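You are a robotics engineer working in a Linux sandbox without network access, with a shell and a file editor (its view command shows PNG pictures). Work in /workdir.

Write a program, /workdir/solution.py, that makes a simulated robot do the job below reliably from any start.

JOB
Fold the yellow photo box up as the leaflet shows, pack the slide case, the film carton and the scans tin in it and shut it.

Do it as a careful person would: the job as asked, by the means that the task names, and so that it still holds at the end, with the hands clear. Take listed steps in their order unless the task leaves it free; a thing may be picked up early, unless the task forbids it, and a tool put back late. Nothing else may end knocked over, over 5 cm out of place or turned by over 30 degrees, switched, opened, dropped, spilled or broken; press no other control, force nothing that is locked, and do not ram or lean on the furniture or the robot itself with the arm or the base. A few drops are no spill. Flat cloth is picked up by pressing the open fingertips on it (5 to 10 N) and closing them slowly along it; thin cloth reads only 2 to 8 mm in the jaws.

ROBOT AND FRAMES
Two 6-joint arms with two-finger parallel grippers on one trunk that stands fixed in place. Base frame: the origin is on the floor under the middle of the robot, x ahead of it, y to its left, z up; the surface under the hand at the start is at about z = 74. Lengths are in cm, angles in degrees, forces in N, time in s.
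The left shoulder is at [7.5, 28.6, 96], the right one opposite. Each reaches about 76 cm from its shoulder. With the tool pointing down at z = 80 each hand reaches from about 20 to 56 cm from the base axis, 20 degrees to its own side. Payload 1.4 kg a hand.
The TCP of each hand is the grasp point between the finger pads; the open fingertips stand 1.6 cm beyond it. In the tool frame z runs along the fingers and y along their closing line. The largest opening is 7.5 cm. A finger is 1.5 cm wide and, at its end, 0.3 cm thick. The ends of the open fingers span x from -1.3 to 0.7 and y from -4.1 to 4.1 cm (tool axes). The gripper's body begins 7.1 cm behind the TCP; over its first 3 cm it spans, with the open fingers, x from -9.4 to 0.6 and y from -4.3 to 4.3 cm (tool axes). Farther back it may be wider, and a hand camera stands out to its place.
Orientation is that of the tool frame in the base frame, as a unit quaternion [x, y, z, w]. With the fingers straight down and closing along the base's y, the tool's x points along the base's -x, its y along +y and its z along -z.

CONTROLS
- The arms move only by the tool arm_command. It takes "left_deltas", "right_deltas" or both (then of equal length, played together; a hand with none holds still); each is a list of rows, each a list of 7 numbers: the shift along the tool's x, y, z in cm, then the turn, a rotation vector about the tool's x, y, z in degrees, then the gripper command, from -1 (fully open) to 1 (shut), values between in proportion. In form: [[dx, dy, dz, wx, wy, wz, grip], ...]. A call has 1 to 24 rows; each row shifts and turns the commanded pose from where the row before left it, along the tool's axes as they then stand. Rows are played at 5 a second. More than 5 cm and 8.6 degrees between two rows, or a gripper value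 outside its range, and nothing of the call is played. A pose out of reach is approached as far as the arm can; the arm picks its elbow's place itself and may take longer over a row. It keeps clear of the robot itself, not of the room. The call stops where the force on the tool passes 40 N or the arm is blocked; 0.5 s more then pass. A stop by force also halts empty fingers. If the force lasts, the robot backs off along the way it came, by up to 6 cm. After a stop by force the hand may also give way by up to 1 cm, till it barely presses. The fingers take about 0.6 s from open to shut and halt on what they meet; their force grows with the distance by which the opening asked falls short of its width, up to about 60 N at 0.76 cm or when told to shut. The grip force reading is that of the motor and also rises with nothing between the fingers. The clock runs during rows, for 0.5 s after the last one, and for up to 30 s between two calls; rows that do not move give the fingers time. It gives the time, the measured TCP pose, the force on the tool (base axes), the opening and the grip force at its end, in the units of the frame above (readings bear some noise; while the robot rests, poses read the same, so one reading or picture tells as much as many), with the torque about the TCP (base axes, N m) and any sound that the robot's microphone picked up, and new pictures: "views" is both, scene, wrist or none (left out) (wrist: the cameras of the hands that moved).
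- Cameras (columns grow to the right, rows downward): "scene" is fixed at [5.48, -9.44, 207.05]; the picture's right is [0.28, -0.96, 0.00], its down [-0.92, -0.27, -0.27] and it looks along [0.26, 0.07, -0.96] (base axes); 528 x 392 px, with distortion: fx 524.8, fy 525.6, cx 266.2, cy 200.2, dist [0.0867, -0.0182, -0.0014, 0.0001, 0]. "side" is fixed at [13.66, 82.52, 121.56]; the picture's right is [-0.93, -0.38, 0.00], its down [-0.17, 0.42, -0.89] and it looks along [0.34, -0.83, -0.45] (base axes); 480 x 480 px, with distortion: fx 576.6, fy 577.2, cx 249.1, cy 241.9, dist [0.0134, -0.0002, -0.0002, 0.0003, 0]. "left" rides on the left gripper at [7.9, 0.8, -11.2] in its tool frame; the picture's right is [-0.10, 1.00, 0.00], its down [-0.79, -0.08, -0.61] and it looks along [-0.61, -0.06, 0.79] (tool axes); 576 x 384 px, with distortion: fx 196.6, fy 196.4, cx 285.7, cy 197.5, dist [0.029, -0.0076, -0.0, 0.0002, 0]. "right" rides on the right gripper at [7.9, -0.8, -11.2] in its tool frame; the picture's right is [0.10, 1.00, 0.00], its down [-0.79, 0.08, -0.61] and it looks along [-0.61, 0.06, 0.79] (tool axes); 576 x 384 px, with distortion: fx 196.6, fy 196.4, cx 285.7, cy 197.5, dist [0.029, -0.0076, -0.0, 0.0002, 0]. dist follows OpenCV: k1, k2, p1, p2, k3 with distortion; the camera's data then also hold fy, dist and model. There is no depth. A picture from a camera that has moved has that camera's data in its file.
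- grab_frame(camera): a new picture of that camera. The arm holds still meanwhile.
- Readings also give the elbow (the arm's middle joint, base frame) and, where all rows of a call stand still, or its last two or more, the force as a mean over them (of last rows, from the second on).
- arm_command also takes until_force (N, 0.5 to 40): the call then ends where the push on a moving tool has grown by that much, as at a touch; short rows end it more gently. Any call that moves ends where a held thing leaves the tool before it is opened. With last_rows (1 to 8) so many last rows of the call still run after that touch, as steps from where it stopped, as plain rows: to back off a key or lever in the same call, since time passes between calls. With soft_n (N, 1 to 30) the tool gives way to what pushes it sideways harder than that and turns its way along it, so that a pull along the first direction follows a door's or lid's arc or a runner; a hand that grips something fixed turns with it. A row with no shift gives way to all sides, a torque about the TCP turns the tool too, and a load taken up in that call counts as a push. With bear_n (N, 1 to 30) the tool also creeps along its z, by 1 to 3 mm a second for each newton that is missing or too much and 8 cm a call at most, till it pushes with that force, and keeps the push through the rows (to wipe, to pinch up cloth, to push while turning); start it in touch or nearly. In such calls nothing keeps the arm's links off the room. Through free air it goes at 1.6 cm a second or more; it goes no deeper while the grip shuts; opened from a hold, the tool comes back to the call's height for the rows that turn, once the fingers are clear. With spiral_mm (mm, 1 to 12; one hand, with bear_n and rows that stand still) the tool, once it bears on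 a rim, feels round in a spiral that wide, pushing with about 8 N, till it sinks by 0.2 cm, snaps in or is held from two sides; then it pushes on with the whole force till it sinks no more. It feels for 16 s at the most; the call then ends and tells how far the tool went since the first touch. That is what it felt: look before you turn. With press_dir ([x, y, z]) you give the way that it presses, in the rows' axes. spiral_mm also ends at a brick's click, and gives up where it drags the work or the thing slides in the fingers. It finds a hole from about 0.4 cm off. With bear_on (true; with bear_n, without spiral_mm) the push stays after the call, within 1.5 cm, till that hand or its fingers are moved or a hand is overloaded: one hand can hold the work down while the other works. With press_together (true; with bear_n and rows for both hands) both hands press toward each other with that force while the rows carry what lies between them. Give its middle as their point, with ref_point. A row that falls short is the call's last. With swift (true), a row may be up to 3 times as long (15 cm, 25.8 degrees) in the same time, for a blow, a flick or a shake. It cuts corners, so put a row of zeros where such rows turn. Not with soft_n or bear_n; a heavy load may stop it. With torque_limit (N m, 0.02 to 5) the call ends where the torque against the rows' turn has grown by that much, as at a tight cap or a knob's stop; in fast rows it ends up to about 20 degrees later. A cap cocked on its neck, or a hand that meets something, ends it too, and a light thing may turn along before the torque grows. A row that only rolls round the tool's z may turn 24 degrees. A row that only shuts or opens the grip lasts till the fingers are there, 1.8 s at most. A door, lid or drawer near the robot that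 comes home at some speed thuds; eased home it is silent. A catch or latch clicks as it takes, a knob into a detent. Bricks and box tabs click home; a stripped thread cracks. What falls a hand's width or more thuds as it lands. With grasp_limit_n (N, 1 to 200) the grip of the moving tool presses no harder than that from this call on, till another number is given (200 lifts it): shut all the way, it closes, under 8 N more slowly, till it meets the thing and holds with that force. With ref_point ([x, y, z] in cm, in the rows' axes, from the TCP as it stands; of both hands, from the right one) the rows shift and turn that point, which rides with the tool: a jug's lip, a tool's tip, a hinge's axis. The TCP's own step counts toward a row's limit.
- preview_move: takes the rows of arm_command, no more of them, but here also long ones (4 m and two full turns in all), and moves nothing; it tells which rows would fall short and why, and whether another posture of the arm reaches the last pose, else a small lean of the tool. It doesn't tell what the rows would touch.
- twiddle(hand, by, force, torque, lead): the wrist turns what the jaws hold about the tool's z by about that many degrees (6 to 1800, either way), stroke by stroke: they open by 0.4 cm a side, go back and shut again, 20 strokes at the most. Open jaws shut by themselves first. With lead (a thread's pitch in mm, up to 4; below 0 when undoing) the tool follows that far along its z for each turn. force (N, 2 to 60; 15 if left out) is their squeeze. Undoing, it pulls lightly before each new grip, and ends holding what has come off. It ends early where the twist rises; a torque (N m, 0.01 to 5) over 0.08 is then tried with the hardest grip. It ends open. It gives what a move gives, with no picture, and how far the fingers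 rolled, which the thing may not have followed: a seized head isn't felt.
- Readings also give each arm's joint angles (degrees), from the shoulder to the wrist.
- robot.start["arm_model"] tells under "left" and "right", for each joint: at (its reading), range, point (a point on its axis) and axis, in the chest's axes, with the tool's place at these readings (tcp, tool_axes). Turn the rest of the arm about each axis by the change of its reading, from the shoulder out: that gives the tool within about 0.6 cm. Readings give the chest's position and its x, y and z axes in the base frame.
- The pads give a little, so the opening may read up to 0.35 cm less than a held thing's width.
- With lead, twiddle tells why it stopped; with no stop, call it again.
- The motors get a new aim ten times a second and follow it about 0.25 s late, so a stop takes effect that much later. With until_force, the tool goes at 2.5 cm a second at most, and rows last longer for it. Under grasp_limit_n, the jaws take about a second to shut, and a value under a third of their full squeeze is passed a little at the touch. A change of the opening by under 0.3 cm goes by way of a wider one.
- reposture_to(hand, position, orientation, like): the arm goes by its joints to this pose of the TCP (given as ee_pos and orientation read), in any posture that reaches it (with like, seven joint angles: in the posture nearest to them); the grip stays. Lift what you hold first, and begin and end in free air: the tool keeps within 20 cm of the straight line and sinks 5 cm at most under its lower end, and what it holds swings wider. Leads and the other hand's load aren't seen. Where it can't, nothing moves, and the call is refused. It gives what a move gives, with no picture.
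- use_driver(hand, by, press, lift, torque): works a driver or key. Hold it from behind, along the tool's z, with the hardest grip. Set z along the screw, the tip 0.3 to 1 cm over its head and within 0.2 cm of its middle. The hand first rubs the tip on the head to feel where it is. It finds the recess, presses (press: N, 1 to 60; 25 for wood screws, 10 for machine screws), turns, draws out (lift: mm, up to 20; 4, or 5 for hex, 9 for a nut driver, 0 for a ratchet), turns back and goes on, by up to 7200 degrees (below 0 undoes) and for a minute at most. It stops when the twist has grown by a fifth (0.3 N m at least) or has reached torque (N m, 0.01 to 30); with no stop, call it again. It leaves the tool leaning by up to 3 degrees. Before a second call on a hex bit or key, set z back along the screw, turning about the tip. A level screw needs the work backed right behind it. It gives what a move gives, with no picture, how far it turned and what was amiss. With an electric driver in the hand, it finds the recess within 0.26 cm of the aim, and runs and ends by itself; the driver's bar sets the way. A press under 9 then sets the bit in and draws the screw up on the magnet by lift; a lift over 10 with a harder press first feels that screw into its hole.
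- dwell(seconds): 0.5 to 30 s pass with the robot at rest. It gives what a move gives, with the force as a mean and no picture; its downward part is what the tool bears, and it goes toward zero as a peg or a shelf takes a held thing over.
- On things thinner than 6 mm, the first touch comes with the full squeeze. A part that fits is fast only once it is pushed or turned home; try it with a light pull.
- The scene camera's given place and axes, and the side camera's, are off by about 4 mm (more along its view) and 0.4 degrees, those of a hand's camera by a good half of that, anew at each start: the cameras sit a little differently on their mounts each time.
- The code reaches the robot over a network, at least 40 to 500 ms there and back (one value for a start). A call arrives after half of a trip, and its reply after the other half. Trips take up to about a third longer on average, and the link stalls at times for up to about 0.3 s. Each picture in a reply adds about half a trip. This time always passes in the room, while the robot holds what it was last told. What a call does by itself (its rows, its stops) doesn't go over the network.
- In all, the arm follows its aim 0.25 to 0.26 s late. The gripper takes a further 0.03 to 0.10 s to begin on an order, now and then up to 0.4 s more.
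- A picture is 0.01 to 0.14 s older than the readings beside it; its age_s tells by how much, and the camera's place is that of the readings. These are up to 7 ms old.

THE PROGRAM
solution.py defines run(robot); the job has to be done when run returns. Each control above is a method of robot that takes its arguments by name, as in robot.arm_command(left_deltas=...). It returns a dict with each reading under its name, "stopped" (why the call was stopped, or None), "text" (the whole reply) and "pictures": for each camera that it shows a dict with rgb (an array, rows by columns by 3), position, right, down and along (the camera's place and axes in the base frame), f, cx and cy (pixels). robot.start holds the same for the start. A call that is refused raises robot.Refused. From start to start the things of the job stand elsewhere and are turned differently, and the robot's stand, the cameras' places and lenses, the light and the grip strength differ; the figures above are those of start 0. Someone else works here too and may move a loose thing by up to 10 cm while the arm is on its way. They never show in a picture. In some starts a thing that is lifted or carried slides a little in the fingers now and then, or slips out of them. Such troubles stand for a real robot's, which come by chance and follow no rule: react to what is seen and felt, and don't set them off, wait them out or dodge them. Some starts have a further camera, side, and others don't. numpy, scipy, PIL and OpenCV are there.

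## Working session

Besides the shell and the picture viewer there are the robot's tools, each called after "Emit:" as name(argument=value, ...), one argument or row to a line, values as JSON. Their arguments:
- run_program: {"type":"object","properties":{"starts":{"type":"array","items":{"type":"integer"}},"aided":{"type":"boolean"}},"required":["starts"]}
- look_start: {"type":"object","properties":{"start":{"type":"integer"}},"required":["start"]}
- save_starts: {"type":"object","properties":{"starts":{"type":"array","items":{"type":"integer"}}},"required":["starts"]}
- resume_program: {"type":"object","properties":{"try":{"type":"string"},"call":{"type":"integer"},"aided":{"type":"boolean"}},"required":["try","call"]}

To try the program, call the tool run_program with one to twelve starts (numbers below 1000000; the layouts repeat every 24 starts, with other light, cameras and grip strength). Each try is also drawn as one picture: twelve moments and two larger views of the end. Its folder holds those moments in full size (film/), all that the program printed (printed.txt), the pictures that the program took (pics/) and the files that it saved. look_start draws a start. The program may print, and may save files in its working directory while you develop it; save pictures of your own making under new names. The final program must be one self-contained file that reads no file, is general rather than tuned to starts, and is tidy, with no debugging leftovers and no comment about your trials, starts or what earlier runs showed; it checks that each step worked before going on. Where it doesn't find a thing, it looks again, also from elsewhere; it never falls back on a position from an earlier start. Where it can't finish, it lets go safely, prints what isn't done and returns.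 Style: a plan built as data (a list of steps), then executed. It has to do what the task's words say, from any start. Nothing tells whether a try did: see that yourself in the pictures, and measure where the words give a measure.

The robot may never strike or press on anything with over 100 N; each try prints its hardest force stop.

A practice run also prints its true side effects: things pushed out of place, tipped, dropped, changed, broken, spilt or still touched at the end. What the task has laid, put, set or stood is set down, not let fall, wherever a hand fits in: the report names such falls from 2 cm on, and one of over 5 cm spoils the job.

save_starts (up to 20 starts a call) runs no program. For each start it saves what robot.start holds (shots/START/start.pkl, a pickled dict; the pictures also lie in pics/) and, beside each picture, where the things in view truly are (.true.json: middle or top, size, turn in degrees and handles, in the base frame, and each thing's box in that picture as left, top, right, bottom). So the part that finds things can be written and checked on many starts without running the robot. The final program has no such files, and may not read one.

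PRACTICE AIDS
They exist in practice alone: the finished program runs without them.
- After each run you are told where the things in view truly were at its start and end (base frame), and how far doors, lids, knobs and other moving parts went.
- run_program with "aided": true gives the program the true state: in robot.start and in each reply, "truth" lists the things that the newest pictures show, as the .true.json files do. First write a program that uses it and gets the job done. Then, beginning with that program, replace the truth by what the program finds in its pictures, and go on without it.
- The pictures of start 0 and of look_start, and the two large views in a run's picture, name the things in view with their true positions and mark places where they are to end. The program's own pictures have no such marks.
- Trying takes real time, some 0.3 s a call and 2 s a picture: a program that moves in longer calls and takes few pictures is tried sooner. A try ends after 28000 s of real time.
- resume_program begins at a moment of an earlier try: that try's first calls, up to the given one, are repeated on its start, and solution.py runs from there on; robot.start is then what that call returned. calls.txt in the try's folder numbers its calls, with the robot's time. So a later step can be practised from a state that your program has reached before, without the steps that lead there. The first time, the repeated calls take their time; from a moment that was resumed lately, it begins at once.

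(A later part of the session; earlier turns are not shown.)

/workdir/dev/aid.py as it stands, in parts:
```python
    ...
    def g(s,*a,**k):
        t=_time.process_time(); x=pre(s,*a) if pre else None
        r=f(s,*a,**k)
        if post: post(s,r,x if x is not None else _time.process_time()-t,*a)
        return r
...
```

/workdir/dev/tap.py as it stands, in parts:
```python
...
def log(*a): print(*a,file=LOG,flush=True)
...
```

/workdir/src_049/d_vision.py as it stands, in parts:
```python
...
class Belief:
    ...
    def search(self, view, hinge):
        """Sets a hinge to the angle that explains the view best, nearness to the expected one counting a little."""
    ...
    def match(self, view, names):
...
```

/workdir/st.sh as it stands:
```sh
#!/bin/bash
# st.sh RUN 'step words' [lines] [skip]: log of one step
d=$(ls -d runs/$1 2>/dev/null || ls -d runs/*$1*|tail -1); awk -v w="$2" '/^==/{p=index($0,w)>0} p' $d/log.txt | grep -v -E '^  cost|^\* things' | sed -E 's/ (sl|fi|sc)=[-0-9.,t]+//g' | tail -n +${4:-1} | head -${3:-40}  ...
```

```bash
cd /workdir && for s in 31 41 44; do W=150 ./st.sh 049_start$s 'roll the' 60 | grep -v -E 'stance|^\* things' | awk 'NR==1 || NR>8' | cut -c1-135; done
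```

```text
== roll the inner wall over the ears call 282 t=615 LS=84 RS=81 LFE=97 RFE=96 LBE=94 RBE=89 FW=47 IW=24
292 l [-0.0 2.5 5.0] F[-3 -2 13] g7.4 LS=89 RS=87 LBE=114 RBE=112 B=40.1,4.6,-4
294 r a-0.0 I[8.0 10.7] O[13.0 7.2] r-34 F[-1 1 1] g6.0 LS=92 RS=91 LBE=122 RBE=119
295 look right moved [-0.0 0.0 -0.0] err [0.6 0.1 -0.1] 415 LS:86>86(92) LBE:94>94(122) RS:83>83(92) RBE:87>87(120) RS=92 RBE=120
296 r a-0.1 I[7.5 7.6] O[12.5 4.2] r-35 F[0 1 1] g6.0 B=40.1,4.7,-4
297 r a-0.1 I[-3.5 4.8] O[1.8 4.0] r-8 F[2 2 4] g5.4 LBE=123 FW=91 WT=33 IW=80
298 r a-0.1 I[-3.3 4.1] O[0.9 3.8] r-5 F[2 2 4] g4.2 FW=89 WT=32 IW=92
299 l [0.4 2.6 10.4] F[1 0 -1] g7.5 LS=88 RS=86 LFE=95 RFE=93 LBE=94 RBE=89 FW=88 IW=94
300 r a-0.1 I[-3.4 3.1] O[0.2 3.1] r0 F[2 3 3] g3.7 LS=84 RS=84 LFE=90 RFE=90 FW=89 WT=29 IW=106 B=40.1,4.5,-4
301 r a-0.1 I[-3.0 2.6] O[0.3 2.6] r0 F[-1 1 11] g3.3 LS=85 RS=85 FW=90 WT=30 IW=111
302 r a-0.1 I[-2.4 2.1] O[0.2 2.1] r-0 F[-3 -1 10] g2.6 LS=86 RS=86 WT=38 IW=115
303 r a-0.1 I[-1.0 1.9] O[-0.0 1.9] r-0 F[-4 -2 3] g0.9 LS=87 RS=87 FW=91 WT=54 IW=124 B=40.1,4.8,-4
304 r a-0.1 I[-0.9 1.9] O[-0.1 1.9] r-0 F[2 1 1] g0.8 LS=88 RS=88 FW=90 WT=58 IW=121 BW=-1 B=40.0,4.8,-3,z74.3,t1
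305 r a-0.5 I[-1.1 2.0] O[-0.2 2.0] r-1 F[0 -0 7] g0.8 WT=59 IW=120 B=41.0,5.0,-4,z74.4,t2
306 r a-0.4 I[-1.0 2.0] O[-0.2 2.0] r-1 F[0 1 6] g0.8 WT=60
307 r a-0.4 I[-0.8 2.1] O[0.1 2.1] r-0 F[1 1 22] g0.8 B=40.9,5.0,-3,z74.4,t1
308 r a-0.3 I[-0.7 1.8] O[0.2 1.8] r0 F[3 1 27] g0.8 IW=119
309 r a-0.3 I[-0.6 1.5] O[0.2 1.5] r0 F[4 2 28] g0.8 
310 r a-0.3 I[-0.6 1.3] O[0.2 1.4] r0 F[-0 -1 34] g0.8 WT=61
311 r a0.3 I[-0.8 2.1] O[-0.0 2.1] r-0 F[-5 -2 4] g0.8 B=40.4,4.7,-5,z74.3,t1
312 r a0.3 I[-0.8 2.1] O[-0.0 2.1] r-0 F[-4 -1 4] g0.8 B=40.3,4.7,-5,t1
313 r a0.2 I[-1.1 2.1] O[-0.2 2.1] r3 F[3 4 3] g0.8 BW=0 B=40.4,5.0,-4
314 r a0.2 I[-1.1 2.1] O[-0.2 2.1] r3 F[3 3 4] g0.8 IW=118
315 r a-0.0 I[-1.0 2.4] O[-0.2 2.4] r3 F[2 2 24] g0.9 WT=62 BW=1 B=40.5,5.1,-4,z74.5,t3
316 r a0.2 I[-0.9 2.0] O[-0.1 2.1] r3 F[4 2 28] g0.9 
317 r a0.2 I[-0.9 1.8] O[-0.1 1.9] r4 F[2 2 30] g0.9 
318 r a0.1 I[-1.1 2.0] O[-0.2 2.1] r3 F[-5 -2 4] g0.9 BW=0 B=40.4,5.0,-4
319 r a0.1 I[-1.1 2.0] O[-0.2 2.1] r3 F[-4 -3 5] g0.9 B=40.4,5.0,-5
320 r a0.3 I[-0.7 2.1] O[0.2 2.1] r-3 F[-4 -2 4] g0.8 WT=60 IW=119 BW=-1 B=40.1,4.7,-5,z74.6,t3
321 r a0.4 I[-0.6 2.2] O[0.2 2.1] r-3 F[-4 -4 2] g0.8 
322 r a0.2 I[-0.3 2.5] O[0.5 2.5] r-2 F[3 2 24] g0.8 B=40.1,4.5,-4,z74.9,t4
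323 r a0.4 I[-0.2 2.2] O[0.6 2.1] r-1 F[3 0 28] g0.8 B=40.1,4.5,-4,z74.8,t4
324 r a0.4 I[-0.1 1.9] O[0.7 1.9] r-1 F[2 -1 30] g0.8 B=40.1,4.5,-4,z74.8,t3
325 r a0.3 I[-0.6 2.1] O[0.2 2.1] r-2 F[-5 -2 4] g0.8 WT=61 B=40.3,4.5,-5,z74.5,t3
326 r a0.1 I[-1.7 1.9] O[0.8 1.9] r0 F[4 2 4] g2.5 LS=87 RS=87 FW=89 WT=52 IW=107 BW=0 B=40.2,4.3,-1
327 r a-0.1 I[-2.2 8.8] O[1.9 8.8] r-0 F[-3 -3 -0] g4.0 LS=84 RS=81 LFE=88 RFE=87 LBE=93 FW=52 WT=35 IW=70 B=39.8,4.1,-3
* decide 1 FW=52 WT=37 IW=66 
* RECOVER ['the tabs of the inner wall have not clicked in']
331 look scene moved [0.2 0.0 0.4] err [0.8 0.1 -0.0] 552 
334 l [-0.1 4.1 12.6] F[-1 1 1] g7.5 
335 look left moved [-0.0 -0.1 -0.1] err [0.8 0.0 -0.1] 252 
336 l [0.0 4.1 7.6] F[-0 -0 2] g7.5 
337 l [-0.2 4.1 5.5] F[-0 -1 1] g7.5 
338 l [-0.1 2.6 4.9] F[-4 -2 14] g7.4 LS=89 RS=86 LBE=114 RBE=110
340 r a0.0 I[8.0 10.6] O[13.0 7.2] r-34 F[1 1 2] g6.0 LS=92 RS=90 LFE=89 RFE=88 LBE=122 RBE=120
341 look right moved [-0.1 0.1 -0.1] err [0.7 0.1 -0.2] 372 LS:86>86(92) LBE:93>93(122) RS:85>85(91) RBE:88>88(120) RS=91
342 r a0.2 I[-1.6 7.0] O[4.6 2.7] r-35 F[2 1 1] g7.5 LBE=123 FW=53 WT=36 IW=72
343 r a-0.1 I[-5.7 5.7] O[-0.3 3.8] r-20 F[2 3 -0] g5.8 RS=92 LFE=90 RFE=90 LBE=127 RBE=123 FW=87 WT=35 IW=70 B=39.9,4.5,-5
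344 r a-0.2 I[-3.6 4.1] O[0.7 3.8] r-5 F[2 1 4] g4.3 FW=79 WT=40 IW=85
345 l [-0.1 2.7 10.0] F[1 -1 -1] g7.5 RS=91 RFE=89 LBE=94 RBE=89 WT=36 IW=90 B=39.8,4.4,-4
346 r a-0.2 I[-3.5 3.0] O[0.2 3.0] r0 F[3 2 2] g3.7 LS=89 RS=89 LFE=89 FW=85 WT=42 IW=96
== roll the inner wall over the ears call 209 t=466 LS=80 RS=82 LFE=98 RFE=95 LBE=95 RBE=89 FW=49 IW=23
220 look right moved [-0.0 0.0 -0.0] err [-0.4 0.5 0.3] 352 LS:82>82(91) LBE:95>95(122) RS:83>83(91) RBE:91>91(124) LS=91 RS=91 LBE=122
221 r a-0.0 I[7.5 7.7] O[12.4 4.3] r-34 F[-0 1 0] g6.0 LS=92 RS=92 LBE=123 RBE=126 B=38.0,3.8,-1
222 r a-0.1 I[-3.6 4.8] O[1.8 4.1] r-8 F[1 2 6] g5.4 LBE=124 RBE=127 FW=91 WT=51 IW=60 B=38.0,3.9,-1
223 r a-0.0 I[-3.5 4.2] O[0.7 3.9] r-5 F[0 1 4] g4.2 WT=55 IW=64
224 l [0.3 2.7 9.9] F[0 1 -2] g7.5 LS=88 RS=86 LFE=97 RFE=94 LBE=95 RBE=89 FW=90 WT=57 IW=65
225 r a-0.1 I[-3.6 3.2] O[0.2 3.2] r-0 F[2 2 4] g3.7 LS=86 LFE=93 RFE=93 FW=91 IW=76
226 r a-0.1 I[-2.9 2.0] O[0.2 2.0] r0 F[2 2 3] g3.1 LFE=90 RFE=90 FW=89 WT=54 IW=97 B=38.0,4.0,-1
227 r a-0.1 I[-2.3 1.7] O[0.1 1.7] r0 F[-0 -1 4] g2.4 LS=87 RS=87 WT=55 IW=105 B=38.0,4.2,-1
228 r a-0.1 I[-0.9 1.6] O[-0.1 1.6] r-0 F[-1 -2 -1] g0.8 LS=88 RS=88 FW=90 WT=60 IW=120 B=38.0,4.3,-1
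229 r a-0.1 I[-0.9 1.6] O[-0.1 1.6] r-0 F[-1 -2 -0] g0.8 
230 r a-0.7 I[-1.0 1.8] O[-0.1 1.8] r-1 F[-0 1 4] g0.9 BW=-1 B=39.1,4.4,-1,z74.3,t1
231 r a-0.7 I[-1.0 1.8] O[-0.1 1.8] r-1 F[2 1 5] g0.8 B=39.0,4.4,-1,z74.3,t1
232 r a-0.5 I[-0.7 2.1] O[0.2 2.1] r0 F[0 1 23] g0.8 IW=119 BW=0 B=39.0,4.3,0,z74.5,t2
233 r a-0.4 I[-0.6 1.7] O[0.2 1.7] r0 F[1 -0 27] g0.8 WT=61
234 r a-0.4 I[-0.6 1.6] O[0.2 1.6] r0 F[3 1 30] g0.8 
235 r a-0.4 I[-0.9 1.8] O[-0.1 1.8] r-1 F[-5 -3 5] g0.8 BW=-1 B=39.0,4.2,-1,z74.3,t1
236 r a-0.4 I[-0.9 1.8] O[-0.1 1.8] r-0 F[-4 -3 6] g0.8 B=38.9,4.1,-1,t1
237 r a-0.4 I[-1.3 1.8] O[-0.5 1.8] r2 F[0 2 4] g0.8 IW=118 BW=0 B=38.9,4.6,-1
238 r a-0.4 I[-1.3 1.8] O[-0.5 1.8] r2 F[0 -0 4] g0.9 
239 r a-0.3 I[-1.2 2.3] O[-0.3 2.3] r3 F[2 2 23] g0.9 WT=62 IW=117 BW=1 B=39.0,4.6,-1,z74.6,t3
240 r a-0.2 I[-1.2 1.9] O[-0.3 2.0] r3 F[2 1 29] g0.9 
241 r a-0.2 I[-1.1 1.8] O[-0.3 1.8] r3 F[4 4 31] g0.9 
242 r a-0.4 I[-1.3 1.8] O[-0.5 1.8] r2 F[-4 -3 3] g0.9 WT=63 BW=0 B=38.9,4.6,-1
243 r a-0.4 I[-1.3 1.8] O[-0.5 1.8] r2 F[1 3 3] g0.9 
244 r a-0.2 I[-0.6 1.9] O[0.3 1.9] r-3 F[-2 -1 6] g0.8 WT=61 IW=118 BW=-1 B=38.4,4.1,0,z74.6,t3
245 r a-0.2 I[-0.6 2.0] O[0.3 1.9] r-3 F[0 0 1] g0.8 WT=60 IW=119 B=38.5,4.1,0,z74.6,t3
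246 r a-0.1 I[-0.4 2.3] O[0.5 2.3] r-2 F[2 1 25] g0.8 B=38.5,4.0,0,z74.9,t4
247 r a-0.0 I[-0.3 1.9] O[0.6 1.9] r-2 F[3 1 28] g0.8 WT=61 B=38.6,4.0,0,z74.9,t4
248 r a-0.0 I[-0.3 1.8] O[0.5 1.7] r-2 F[2 1 32] g0.8 B=38.6,4.1,0,z74.9,t4
249 r a-0.3 I[-0.7 1.9] O[0.1 1.8] r-3 F[-4 -2 5] g0.8 IW=118 B=38.7,4.1,-1,z74.6,t3
250 r a-0.2 I[-1.7 1.9] O[0.8 1.9] r-0 F[2 2 4] g2.5 LS=87 RS=87 LBE=94 FW=89 WT=54 IW=107 BW=0 B=38.3,3.8,3
251 r a-0.2 I[-2.1 8.8] O[1.9 8.9] r0 F[-2 -2 0] g4.0 LS=80 RS=82 LFE=88 RFE=88 RBE=88 FW=51 WT=35 IW=71 B=38.0,3.4,1
* decide 1 FW=51 WT=38 IW=67 
* RECOVER ['the tabs of the inner wall have not clicked in']
255 look scene moved [0.2 0.3 0.8] err [-0.3 0.7 0.9] 601 RS:85>87(82) RW=1
258 l [-0.1 4.1 12.6] F[1 -1 0] g7.5 
259 look left moved [-0.1 -0.0 -0.1] err [-0.4 0.7 0.8] 283 RBE:86>83(88) 
260 l [0.0 4.1 7.6] F[1 -1 2] g7.5 
261 l [-0.1 4.1 5.7] F[0 -0 2] g7.5 
262 l [-0.2 2.6 4.6] F[-4 -0 13] g7.4 LS=85 RS=86 LBE=112 RBE=112
264 r a0.1 I[8.0 10.7] O[13.0 7.3] r-34 F[-1 -1 1] g6.0 LS=91 RS=90 LBE=121 RBE=125
265 look right moved [-0.1 -0.0 -0.1] err [-0.4 0.6 0.7] 350 LS:82>81(92) LBE:95>94(121) RS:86>86(90) RBE:83>82(125) LS=92 B=38.0,3.5,1
266 r a0.2 I[-1.5 7.0] O[4.6 2.7] r-35 F[1 2 1] g7.5 RS=91 LFE=89 LBE=122 RBE=126 FW=52 WT=36 IW=74 B=38.1,3.5,1
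267 r a-0.0 I[-5.9 5.8] O[-0.5 3.8] r-20 F[2 5 0] g5.8 RS=92 LFE=90 RFE=90 LBE=127 RBE=130 FW=87 IW=71 B=38.1,4.2,-1
268 r a-0.1 I[-3.7 4.3] O[0.5 3.9] r-6 F[1 0 6] g4.2 FW=79 WT=40 IW=86
269 l [0.2 2.9 9.8] F[0 0 -1] g7.5 RFE=89 LBE=95 RBE=89 FW=80 WT=38 IW=89 B=38.1,4.4,-1
270 r a-0.1 I[-3.8 3.1] O[-0.0 3.1] r-1 F[2 2 2] g3.8 LS=89 RS=89 LFE=89 FW=85 WT=43 IW=96 B=38.1,4.3,-1
271 r a-0.1 I[-3.1 2.2] O[0.1 2.2] r-0 F[1 0 4] g3.2 LS=88 RS=88 FW=88 WT=48 IW=102 B=38.0,4.0,0
272 r a-0.2 I[-2.4 1.7] O[0.1 1.7] r-0 F[0 -0 3] g2.4 LS=87 LFE=90 RFE=90 FW=89 WT=51 IW=109 B=38.0,4.0,1
273 r a0.0 I[-0.6 1.6] O[0.2 1.6] r-0 F[-3 -2 -1] g0.8 LS=88 FW=90 WT=58 IW=121 BW=-1 B=37.7,3.8,2,z74.3,t1
== roll the inner wall over the ears call 201 t=479 LS=85 RS=87 LFE=98 RFE=92 LBE=95 RBE=89 FW=47 IW=25
212 look right moved [-0.0 0.0 -0.0] err [-0.6 0.3 0.1] 425 LS:87>87(92) LBE:94>94(117) RBE:87>87(118) 
213 r a-0.2 I[7.4 7.7] O[12.4 4.2] r-35 F[-0 0 2] g6.0 RBE=119
214 r a-0.0 I[-3.5 5.0] O[1.8 4.2] r-8 F[1 2 6] g5.4 LBE=118 FW=91 WT=52 IW=58
215 r a-0.0 I[-3.5 4.2] O[0.7 3.9] r-5 F[3 1 3] g4.2 RFE=94 RBE=120 WT=57 IW=64
216 l [0.4 2.7 10.6] F[0 1 -2] g7.5 LS=88 RS=87 LFE=96 RFE=92 LBE=95 RBE=89 FW=90 WT=59
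217 r a0.0 I[-3.5 3.1] O[0.2 3.1] r-0 F[2 2 4] g3.7 LS=87 LFE=93 RFE=93 WT=65 IW=71
218 r a-0.0 I[-2.9 2.1] O[0.3 2.1] r0 F[3 2 3] g3.2 LFE=89 RFE=89 LBE=94 FW=88 WT=66 IW=85 B=38.4,3.0,-2
219 r a-0.1 I[-2.3 1.7] O[0.1 1.7] r0 F[-0 0 4] g2.4 LFE=90 RFE=90 RBE=88 FW=89 IW=95 B=38.4,3.2,-2
220 r a-0.1 I[-0.9 1.6] O[-0.1 1.6] r-0 F[1 1 -1] g0.9 LS=88 RS=88 FW=90 WT=70 IW=110 B=38.5,3.3,-2
221 r a-0.1 I[-0.9 1.6] O[-0.1 1.6] r-0 F[0 0 -1] g0.9 
222 r a-0.6 I[-1.1 1.7] O[-0.2 1.7] r-1 F[1 0 4] g0.9 WT=69 IW=111 B=39.5,3.5,-2
223 r a-0.6 I[-1.0 1.7] O[-0.1 1.7] r-1 F[2 1 3] g0.9 BW=-1 B=39.5,3.4,-1
224 r a-0.5 I[-0.8 2.0] O[0.1 2.0] r0 F[2 0 22] g0.9 BW=0 B=39.4,3.4,-1,z74.5,t2
225 r a-0.3 I[-0.6 1.6] O[0.2 1.6] r0 F[2 -0 27] g0.9 WT=70 B=39.5,3.4,-1,z74.5,t2
226 r a-0.3 I[-0.6 1.4] O[0.2 1.5] r1 F[3 1 30] g0.9 IW=110
227 r a-0.3 I[-1.0 1.8] O[-0.1 1.8] r-0 F[-4 -3 4] g0.9 B=39.3,3.2,-2
228 r a-0.3 I[-1.0 1.8] O[-0.1 1.8] r-0 F[-4 -2 4] g0.9 
229 r a-0.3 I[-1.3 1.8] O[-0.4 1.9] r2 F[3 4 4] g0.9 WT=71 IW=109 BW=1 B=39.4,3.5,-2,t1
230 r a-0.3 I[-1.2 1.8] O[-0.4 1.9] r3 F[2 3 4] g0.9 
231 r a-0.2 I[-1.2 2.1] O[-0.3 2.2] r3 F[2 3 22] g0.9 WT=72 IW=108 B=39.4,3.5,-2,z74.6,t3
232 r a-0.1 I[-1.1 1.8] O[-0.2 1.9] r3 F[2 1 28] g0.9 WT=73
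233 r a-0.1 I[-1.0 1.6] O[-0.1 1.6] r3 F[0 0 30] g0.9 
234 r a-0.4 I[-1.3 1.7] O[-0.4 1.8] r3 F[-4 -1 5] g0.9 BW=0 B=39.4,3.6,-2
235 r a-0.4 I[-1.3 1.7] O[-0.4 1.8] r3 F[-4 -1 5] g0.9 
236 r a-0.1 I[-0.6 1.8] O[0.3 1.8] r-2 F[-2 -1 4] g0.9 WT=70 IW=110 BW=-1 B=38.8,3.1,-1,z74.4,t2
237 r a-0.1 I[-0.6 1.8] O[0.3 1.8] r-3 F[-2 -3 3] g0.9 
238 r a-0.0 I[-0.5 2.3] O[0.4 2.2] r-2 F[2 1 23] g0.9 B=39.0,3.1,-1,z74.8,t4
239 r a0.0 I[-0.4 1.9] O[0.5 1.9] r-2 F[1 -0 27] g0.9 
240 r a0.1 I[-0.3 1.7] O[0.6 1.7] r-1 F[2 -1 30] g0.9 B=39.1,3.1,-1,z74.8,t4
241 r a-0.2 I[-0.8 1.8] O[0.1 1.7] r-3 F[-4 -1 3] g0.9 WT=71 B=39.1,3.2,-2,z74.5,t3
242 r a-0.2 I[-1.8 1.8] O[0.7 1.8] r0 F[2 3 3] g2.5 FW=89 WT=64 IW=97 BW=0 B=38.9,2.8,1
243 r a0.0 I[-2.1 8.9] O[1.9 8.9] r0 F[-4 -2 0] g4.0 LS=85 RS=87 LFE=88 RFE=88 FW=52 WT=42 IW=66 B=38.4,2.6,-2
* decide 1 FW=53 WT=38 IW=67 
* RECOVER ['the tabs of the inner wall have not clicked in']
247 look scene moved [0.5 0.1 0.4] err [-0.3 0.3 1.0] 505 RS:88>91(87) RBE:89>81(88) 
250 l [-0.0 4.1 12.6] F[0 1 1] g7.5 
251 look left moved [-0.1 -0.1 -0.2] err [-0.4 0.2 0.8] 259 RBE:81>80(88) 
252 l [0.0 4.2 7.5] F[-0 0 2] g7.5 
253 l [0.0 3.9 7.6] F[-2 1 2] g7.5 
254 l [0.0 4.0 5.6] F[0 -0 1] g7.5 
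255 l [-0.1 2.6 4.8] F[-3 -2 12] g7.4 LS=90 RS=91 LBE=112 RBE=113
257 r a0.1 I[8.0 10.7] O[13.0 7.3] r-34 F[2 0 1] g6.0 LS=92 RS=92 LFE=89 RFE=89 LBE=117 RBE=120
258 look right moved [-0.1 0.1 -0.1] err [-0.5 0.3 0.8] 371 LS:87>87(92) LBE:93>94(117) RBE:80>81(120) 
259 r a0.2 I[-1.5 6.8] O[4.7 2.6] r-35 F[2 1 1] g7.5 RBE=122 WT=43 IW=67
260 r a0.1 I[-5.7 5.6] O[-0.2 3.7] r-19 F[3 4 -1] g5.8 LFE=90 RFE=90 LBE=120 RBE=125 FW=84 WT=42 IW=66 B=38.4,3.0,-4
261 r a-0.1 I[-3.7 4.3] O[0.7 3.9] r-5 F[1 1 5] g4.4 LBE=121 RBE=127 FW=79 WT=44 IW=82
262 l [0.2 2.7 10.3] F[-1 0 -1] g7.5 RFE=89 LBE=95 RBE=89 FW=80 WT=38 IW=89 B=38.4,2.9,-3
263 r a-0.1 I[-3.5 3.0] O[0.2 3.0] r-0 F[2 4 3] g3.7 LS=90 RS=90 LFE=89 FW=85 WT=47 IW=93 B=38.4,2.8,-3
264 r a-0.1 I[-2.8 2.1] O[0.4 2.1] r0 F[0 0 2] g3.2 LS=89 RS=89 LBE=94 FW=87 WT=57 IW=94 B=38.3,2.6,-2
265 r a-0.1 I[-2.2 1.7] O[0.2 1.7] r0 F[3 0 3] g2.3 LFE=90 RFE=90 FW=88 WT=61 IW=100 B=38.3,2.8,-2
```

```bash
cd /workdir && cat > dev/tamps.py <<'EOF'
import sys,re,glob
for run in sys.argv[1:]:
    st={}; on=False; out=[]
    for l in open(f'runs/{run}/log.txt'):
        if l.startswith('=='):
            on='roll the' in l; st.update(re.findall(r'(\w+)=(-?\d+)',l))
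        if not re.match(r'\d+ [lr] ',l): 
            if on and 'RECOVER' in l: out.append('\n   RECOVER')
            continue
        st.update(re.findall(r'(\w+)=(-?\d+)(?= |$)',l))
        m=re.search(r'^(\d+) r a(\S+) I\[(\S+) (\S+)\].* r(\S+) F\[(\S+) (\S+) (\S+)\] g(\S+)',l)
        if on and m and float(m[9])<1.3:
            t=re.search(r',t(\d)',l)
            s=f"{st.get('FW')}/{st.get('WT')}/{st.get('IW')}"
            if float(m[8])>15: out.append(f" {s}:F{m[8]}"+('*'*l.count('click')))
            elif 'click' in l or not out or 'F' in out[-1] or 'REC' in out[-1]: out.append(f"\n   {m[1]} {s} S{st.get('LS')},{st.get('RS')} g{m[9]}"+('*'*l.count('click')))
    print(run,''.join(out))
EOF
python3 dev/tamps.py $(cd runs; ls -d 049_start{30,31,34,35,38,40,41,42,43,44,47})
```

```text
049_start30 
   321 90/70/108 S88,89 g1.0 90/80/100:F19** 90/81/99:F26
   327 90/82/99 S89,89 g0.9
049_start31 
   303 91/54/124 S87,87 g0.9 90/60/120:F22 90/60/119:F27 90/60/119:F28 90/61/119:F34
   311 90/61/119 S88,88 g0.8 90/62/118:F24 90/62/118:F28 90/62/118:F30
   318 90/62/118 S88,88 g0.9 90/60/119:F24 90/60/119:F28 90/60/119:F30
   325 90/61/119 S88,88 g0.8
   RECOVER
   349 90/58/122 S88,88 g0.8 90/60/120:F21 90/60/119:F27 90/60/119:F29 90/61/119:F32
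   357 90/61/119 S88,88 g0.8 90/62/118:F21 90/68/112:F26 90/73/107:F28 90/80/101:F29**
   365 90/80/101 S89,89 g0.9
049_start34 
   245 43/1/29 S91,88 g0.3 90/61/118:F24 90/72/108:F28 90/80/100:F28**
   276 90/80/100 S89,89 g0.9
049_start35 
   RECOVER
   276 91/55/123 S87,87 g0.9 90/60/120:F20 90/60/119:F26 90/60/119:F28 90/61/119:F29
   283 90/61/119 S88,88 g0.8 90/61/118:F21 90/62/118:F26 90/62/118:F29 90/62/118:F30
   291 90/61/118 S88,88 g0.9 90/60/120:F20 90/60/119:F26 90/60/119:F27 90/61/119:F30
   299 90/61/119 S88,88 g0.8
   RECOVER
   323 90/58/122 S88,89 g0.8 90/61/119:F16 90/72/108:F24 90/78/102:F24 90/80/100:F27**
   331 90/80/100 S89,89 g0.9
049_start38 
   277 91/54/124 S88,90 g0.9 90/60/120:F22 90/60/119:F28 90/60/119:F29
   284 90/60/119 S88,90 g0.8 90/59/120:F21 90/59/120:F28 90/59/120:F28 90/60/120:F33
   292 90/60/120 S88,90 g0.9 90/61/119:F22 90/63/116:F28 90/68/112:F28 90/80/100:F30**
   300 90/80/100 S89,90 g0.9
049_start40 
   227 91/53/124 S87,87 g1.0 90/62/118:F22 90/80/100:F28**
   233 90/81/100 S89,89 g0.9
049_start41 
   228 90/60/120 S88,88 g0.8 90/60/119:F23 90/61/119:F27 90/61/119:F30
   235 90/61/119 S88,88 g0.8 90/62/117:F23 90/62/117:F29 90/62/117:F31
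   242 90/63/117 S88,88 g0.9 90/60/119:F25 90/61/119:F28 90/61/119:F32
   249 90/61/118 S88,88 g0.8
   RECOVER
   273 90/58/121 S88,88 g0.8 90/70/110:F23 90/82/99:F27**
   279 90/82/98 S89,89 g0.9
049_start42 
   245 90/69/109 S89,88 g0.9 90/74/106:F19 90/76/105:F26 90/77/104:F27 90/79/102:F29
   253 90/80/101 S89,89 g0.9
   255 90/80/101 S89,89 g0.9** 90/80/100:F21 90/80/100:F25
   259 90/80/100 S89,89 g0.9
049_start43 
   283 90/72/108 S88,88 g0.9 90/80/100:F21** 90/88/92:F27
   289 90/89/91 S89,89 g0.9
049_start44 
   220 90/70/110 S88,88 g0.9 90/69/111:F22 90/70/111:F27 90/70/110:F30
   227 90/70/110 S88,88 g0.9 90/72/108:F22 90/73/108:F28 90/73/108:F30
   234 90/73/108 S88,88 g0.9 90/70/110:F23 90/70/110:F27 90/70/110:F30
   241 90/71/110 S88,88 g0.9
   RECOVER
   266 90/67/113 S88,89 g0.9 90/80/101:F21** 90/80/100:F28
   272 90/81/100 S89,89 g0.9
049_start47 
   225 90/58/121 S88,88 g0.8 90/60/119:F23 90/61/119:F27 90/61/118:F30
   232 90/62/118 S88,88 g0.8 90/62/118:F25 90/62/118:F29 90/63/117:F32
   239 90/63/117 S88,88 g0.8 90/62/118:F27 90/62/118:F30
   245 90/62/117 S88,88 g0.8
   RECOVER
   269 90/58/121 S89,89 g0.8 90/72/108:F20 90/81/99:F26**
   275 90/81/99 S89,89 g0.9
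```

```bash
cd /workdir && wc src/* && cat src/b_arm.py src/e_arms.py
```

```text
    67    217   1819 src/a_geom.py
   100    722   4948 src/b_arm.py
   102    626   4606 src/c_box.py
   328   2239  17509 src/d_vision.py
   118    891   6656 src/d_wthings.py
   144    797   7305 src/e_arms.py
   382   3066  20578 src/f_plan.py
   331   1864  16546 src/g_job.py
   348   2348  20234 src/g_kmove.py
   255   1447  13257 src/g_lfold.py
    61    349   3029 src/h_run.py
  2236  14566 116487 total
# ---------------------------------------------------------------- the arms
HANDS = {'left': 1, 'right': -1}
OTHER = {'left': 'right', 'right': 'left'}
JOINT_RANGE = np.array([[-148, 173], [-88, 118], [2, 175], [-88, 88], [2, 178], [-118, 118.0]])
STIFFNESS = np.array([200, 380, 290, 14, 11, 9.0])      # N m per radian
TCP = np.array([4.4, 0, 16.63])                         # from the wrist, tool axes
TIP = 1.6                                               # fingertips beyond the TCP
OPEN = 7.5
UPPER_ARM, FOREARM, WRIST = 26.4, np.array([-6, 0, 24.5]), 7.4


def chain(hand, q):
    """Points, axes and link frames of the six joints."""
    s = HANDS[hand]
    p = np.broadcast_to(np.array([6, 30.0 * s, 96]), q.shape[:-1] + (3,))
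    R = np.eye(3)
    points, axes, frames = [], [], []
    links = ((-s * Z, 2 * X), (Y, UPPER_ARM * Z), (Y, FOREARM), (Y, WRIST * Z), (-s * X, 0 * X), (-s * Z, TCP))
    for i, (axis, link) in enumerate(links):
        R = R @ turn(axis, q[..., i] - 90 * (i == 4))
        points.append(p)
        axes.append(R @ axis)
        frames.append(R)
        p = p + R @ link
    return np.stack(points + [p], -2), np.stack(axes, -2), frames


def tool_pose(hand, q):
    points, _, frames = chain(hand, q)
    return points[..., 6, :], frames[5]


def joints_for(hand, p, R):
    """Joint angles for tool poses, and how many degrees they keep from the limits."""
    s = HANDS[hand]
    wrist = p - R @ TCP - [6, 30 * s, 96]
    yaw = heading(wrist)
    M = turn(Z, -yaw) @ R
    pitch = np.degrees(np.arctan2(M[..., 0, 2], M[..., 2, 2])) % 360
    r = norm(wrist[..., :2]) - 2 - WRIST * sind(pitch)
    z = wrist[..., 2] - WRIST * cosd(pitch)
    fore = norm(FOREARM)
    k = (r * r + z * z - UPPER_ARM ** 2 - fore ** 2) / (2 * UPPER_ARM * fore)
    bend = np.degrees(np.arccos(np.clip(k, -1, 1)))
    shoulder = np.degrees(np.arctan2(r, z) - np.arctan2(fore * sind(bend), UPPER_ARM + fore * cosd(bend)))
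    elbow = bend + np.degrees(np.arctan2(-FOREARM[0], FOREARM[2]))
    q = np.stack([-s * yaw, shoulder, elbow, pitch - shoulder - elbow,
                  90 + s * np.degrees(np.arcsin(np.clip(M[..., 1, 2], -1, 1))),
                  -s * np.degrees(np.arctan2(M[..., 1, 0], M[..., 1, 1]))], -1)
    margin = np.minimum(q - JOINT_RANGE[:, 0], JOINT_RANGE[:, 1] - q).min(-1)
    return q, np.minimum(margin, bend - 12 - 100 * np.maximum(k - 1, 0))


def spheres_along(rods, spacing):
    """Rows of (link, x, y, z, radius) that fill the given rods."""
    return np.array([[link, *centre, radius] for link, a, b, radius in rods
                     for centre in np.linspace(a, b, int(norm(np.subtract(a, b)) / spacing) + 2)])


# Links: 0 forearm, 1 wrist, 2 gripper body and camera.
ARM_SHAPE = spheres_along([
    (0, (-3, 0, -22), (0, 0, -2), 3.7), (0, (0.6, -1.8, 0.7), (0.6, 1.8, 0.7), 3.2),
    (1, (-7.5, 0, 0.8), (-3, 0, 0.4), 2.8), (1, (-7.3, 0, -2.3), (1.4, 0, -2.9), 2.8),
    (2, (-4.4, 0, -18.1), (-4.4, 0, -12), 2.9), (2, (-8.6, -3.9, -8.5), (-8.6, 3.9, -8.5), 1.1),
    (2, (-0.6, -4.0, -8.0), (-0.6, 4.0, -8.0), 1.1), (2, (-5.9, -3.7, -8.4), (-3.3, -3.7, -8.4), 1.1),
    (2, (-5.9, 3.7, -8.4), (-3.3, 3.7, -8.4), 1.1), (2, (2, 0, -12.2), (6, 0, -12.2), 0.9),
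    (2, (8.6, -0.5, -12.1), (8.6, 0.5, -12.1), 1.7)], 3.0)
# One finger, from its pad's face outward.
FINGER_SHAPE = spheres_along([
    (2, (0.2, 0.25, 1.3), (0.4, 2.3, -6.4), 0.3), (2, (-0.6, 0.25, 1.2), (-9.3, 2.3, -6.2), 0.3),
    (2, (-2.5, 0.3, -0.5), (-9.2, 0.3, -6.2), 0.3), (2, (0.4, 0.3, -1), (0.4, 0.3, -6.4), 0.3)], 1.4)
RADII = np.r_[ARM_SHAPE[:, 4], FINGER_SHAPE[:, 4], FINGER_SHAPE[:, 4]]


def arm_spheres(hand, q, gap):
    """Centres of the spheres that stand for the arm; RADII gives their sizes."""
    points, _, frames = chain(hand, q)
    parts = []
    for link, (point, frame) in enumerate(((3, 2), (4, 3), (6, 5))):
        parts.append(points[..., point, None, :] + ARM_SHAPE[ARM_SHAPE[:, 0] == link, 1:4] @ transposed(frames[frame]))
    finger = FINGER_SHAPE[:, 1:4] + np.asarray(gap)[..., None, None] / 2 * Y
    for mirror in (1, -1):
        parts.append(points[..., 6, None, :] + (finger * [1, mirror, 1]) @ transposed(frames[5]))
    return np.concatenate(parts, -2)


def trunk_gap(spheres):
    """Clearance between an arm and the robot's own cross beam."""
    out = np.stack([spheres[..., 0] - 16.2, abs(spheres[..., 1]) - 43.7, abs(spheres[..., 2] - 82.7) - 3.7], -1)
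    return (norm(np.maximum(out, 0)) + np.minimum(out.max(-1), 0) - RADII).min(-1)


def arms_gap(many, other):
    """Clearance of each arm posture in many from all the postures in other."""
    a, b = many.reshape(-1, 3).astype(np.float32), other.reshape(-1, 3).astype(np.float32)
    radii = np.tile(RADII, len(b) // len(RADII)).astype(np.float32)
    gaps = np.concatenate([(cdist(part, b) - radii).min(1) for part in np.array_split(a, len(a) // 4000 + 1)])
    return (gaps.reshape(many.shape[:-1]) - RADII).min(-1)


# ---------------------------------------------------------------- moving
JOINT_LAG = np.array([0.05, 0.2, 0.15, 0.7, 0.7, 1.2])   # how far friction holds a joint back


class Failed(Exception):
    """A step did not work out."""


class OutOfReach(Failed):
    """A stroke cannot be done with the box where it is."""

    def __init__(self, stroke):
        super().__init__('the box is out of reach')
        self.stroke = stroke


class Arms:
    """Moves the hands to true poses, allowing for the soft joints."""

    def __init__(self, robot, belief):
        self.robot, self.belief, self.reading = robot, belief, robot.start
        self.aim = {hand: self.read(hand) for hand in HANDS}
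        self.opening = {hand: min(self.gap(hand), OPEN) for hand in HANDS}
        self.goal = {hand: self.joints(hand) for hand in HANDS}
        self.trim = {hand: np.zeros(6) for hand in HANDS}
        self.leaning, self.clicks = set(), 0

    def read(self, hand):
        return (np.array(self.reading[hand + '_ee_pos'], float),
                Rotation.from_quat(self.reading[hand + '_orientation']).as_matrix())

    def joints(self, hand):
        return joints_for(hand, *self.read(hand))[0]

    def pose(self, hand):
        return self.belief.true_pose(hand, self.joints(hand))

    def gap(self, hand):
        return self.reading[hand + '_finger_gap']

    def force(self, hand):
        return np.array(self.reading[hand + '_contact_force'], float)

    def spheres(self, hand):
        return arm_spheres(hand, joints_for(hand, *self.pose(hand))[0], self.gap(hand))

    def grip_value(self, gap):
        return float(np.clip(1 - 2 * gap / OPEN, -1, 1))

    def send(self, rows, **options):
        """Plays the rows of one hand or both, while a leaning hand keeps its push; gives the reason if they were stopped."""
        count = max(map(len, rows.values()))
        played = {hand: rows.get(hand, []) + [[0.0] * 6 + [self.grip_value(self.opening[hand])]] * count
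                  for hand in self.leaning | set(rows)}
        for i in range(0, count, 24):
            deltas = {hand + '_deltas': part[i:min(i + 24, count)] for hand, part in played.items()}
            self.reading = self.robot.arm_command(**deltas, **options)
            self.clicks += str(self.reading.get('heard')).count('click')
            if self.reading['stopped'] or 'out of reach' in self.reading['text']:
                for hand in rows:
                    self.aim[hand], self.goal[hand] = self.read(hand), self.joints(hand)
                return self.reading['stopped'] or 'out of reach'
        for hand in rows:
            idle = not any(played[hand][count - 1][:6]) and norm(self.force(hand)) < 6
            if idle and norm(self.read(hand)[0] - self.aim[hand][0]) > 2.2:
                self.aim[hand], self.goal[hand] = self.read(hand), self.joints(hand)
        return None

    def rows(self, hand, ps, Rs, gaps=None, pushes=None, points=None, speed=8.0, spin=35.0, least=1):
        """The rows that lead through true poses, leaning into the given pushes (N) at the given points."""
        ps, Rs, rows = np.reshape(ps, (-1, 3)), np.reshape(Rs, (-1, 3, 3)), []
        gaps = np.broadcast_to(self.opening[hand] if gaps is None else gaps, len(ps))
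        for i, goal in enumerate(self.belief.reading_for(hand, ps, Rs)):
            q = goal + self.trim[hand] + JOINT_LAG * np.tanh((goal - self.goal[hand]) / 0.7)
            if pushes is not None:
                pivots, axes, _ = chain(hand, goal)
                lever = np.reshape(points, (-1, 3))[i] - ps[i] + pivots[6] - pivots[:6]
                q = q + np.degrees((np.cross(lever / 100, np.reshape(pushes, (-1, 3))[i]) * axes).sum(1) / STIFFNESS)
            (p0, R0), (p1, R1) = self.aim[hand], tool_pose(hand, np.clip(q, JOINT_RANGE[:, 0] + 0.5, JOINT_RANGE[:, 1] - 0.5))
            w = rotvec(R0.T @ R1)
            count = max(int(max(norm(p1 - p0) / speed, norm(w) / spin, abs(gaps[i] - self.opening[hand]) / 10) * 5) + 1, least)
            for k in range(count):
                gap = self.opening[hand] + (gaps[i] - self.opening[hand]) * (k + 1) / count
                rows.append([*((p1 - p0) @ R0 @ turn(w, k / count) / count).tolist(), *(w / count).tolist(), self.grip_value(gap)])
            self.aim[hand], self.goal[hand], self.opening[hand] = (p1, R1), goal, float(gaps[i])
        return rows

    def follow(self, hand, ps, Rs, gaps=None, pushes=None, points=None, speed=8.0, spin=35.0, rest=0, **options):
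        """Moves through true poses and rests for so many rows."""
        rows = self.rows(hand, ps, Rs, gaps, pushes, points, speed, spin)
        return self.send({hand: rows + [[0.0] * 6 + rows[-1][6:]] * rest}, **options)

    def grip(self, hand, gap, rows=1, **options):
        self.opening[hand] = gap
        return self.send({hand: [[0.0] * 6 + [self.grip_value(gap)]] * rows}, **options)

    def shift(self, hand, way, gap=None, speed=10.0, **options):
        """Shifts the aim by a vector, whatever the hand touches."""
        count = int(norm(way) / speed * 5) + 1
        self.opening[hand] = self.opening[hand] if gap is None else gap
        p, R = self.aim[hand]
        self.aim[hand] = p + way, R
        self.goal[hand] = self.goal[hand] + joints_for(hand, p + way, R)[0] - joints_for(hand, p, R)[0]
        return self.send({hand: [[*(way @ R / count).tolist(), 0.0, 0.0, 0.0, self.grip_value(self.opening[hand])]] * count}, **options)

    def settle(self, hand, p, R, gap=None, within=0.2):
        """Goes to a pose in free air and corrects what the joints fall short by."""
        self.follow(hand, p, R, gap, rest=1)
        for _ in range(2):
            if norm(self.pose(hand)[0] - p) < within:
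                break
            miss = self.goal[hand] - self.joints(hand)
            q = joints_for(hand, *self.aim[hand])[0] + miss
            self.trim[hand], kept = q - self.goal[hand], self.trim[hand]
            self.follow(hand, p, R, rest=1)
            self.trim[hand] = kept

    def swing(self, hand, q):
        """Goes by the joints to the posture q."""
        p, R = tool_pose(hand, q)
        try:
            self.reading = self.robot.reposture_to(hand=hand, position=p.tolist(),
                                                   orientation=Rotation.from_matrix(R).as_quat().tolist())
        except self.robot.Refused:
            if self.follow(hand, *self.belief.true_pose(hand, np.linspace(self.joints(hand), q, 9)[1:]), speed=15):
                raise Failed(f'the {hand} arm cannot get there')
            return
        self.aim[hand], self.goal[hand] = (p, R), q
        if self.reading['stopped']:
            for arm in HANDS:
                self.aim[arm], self.goal[arm] = self.read(arm), self.joints(arm)
            raise Failed(f'the {hand} arm met something on its way')

    def wait(self, seconds):
        self.reading = self.robot.dwell(seconds=seconds)

    def bear(self, hand, newtons):
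        """Presses straight down, and goes on pressing while the other hand works."""
        down = (-Z @ self.aim[hand][1]).tolist()
        stopped = self.grip(hand, self.opening[hand], rows=7, bear_n=newtons, press_dir=down, bear_on=True)
        self.aim[hand], self.goal[hand] = self.read(hand), self.joints(hand)
        return stopped
```

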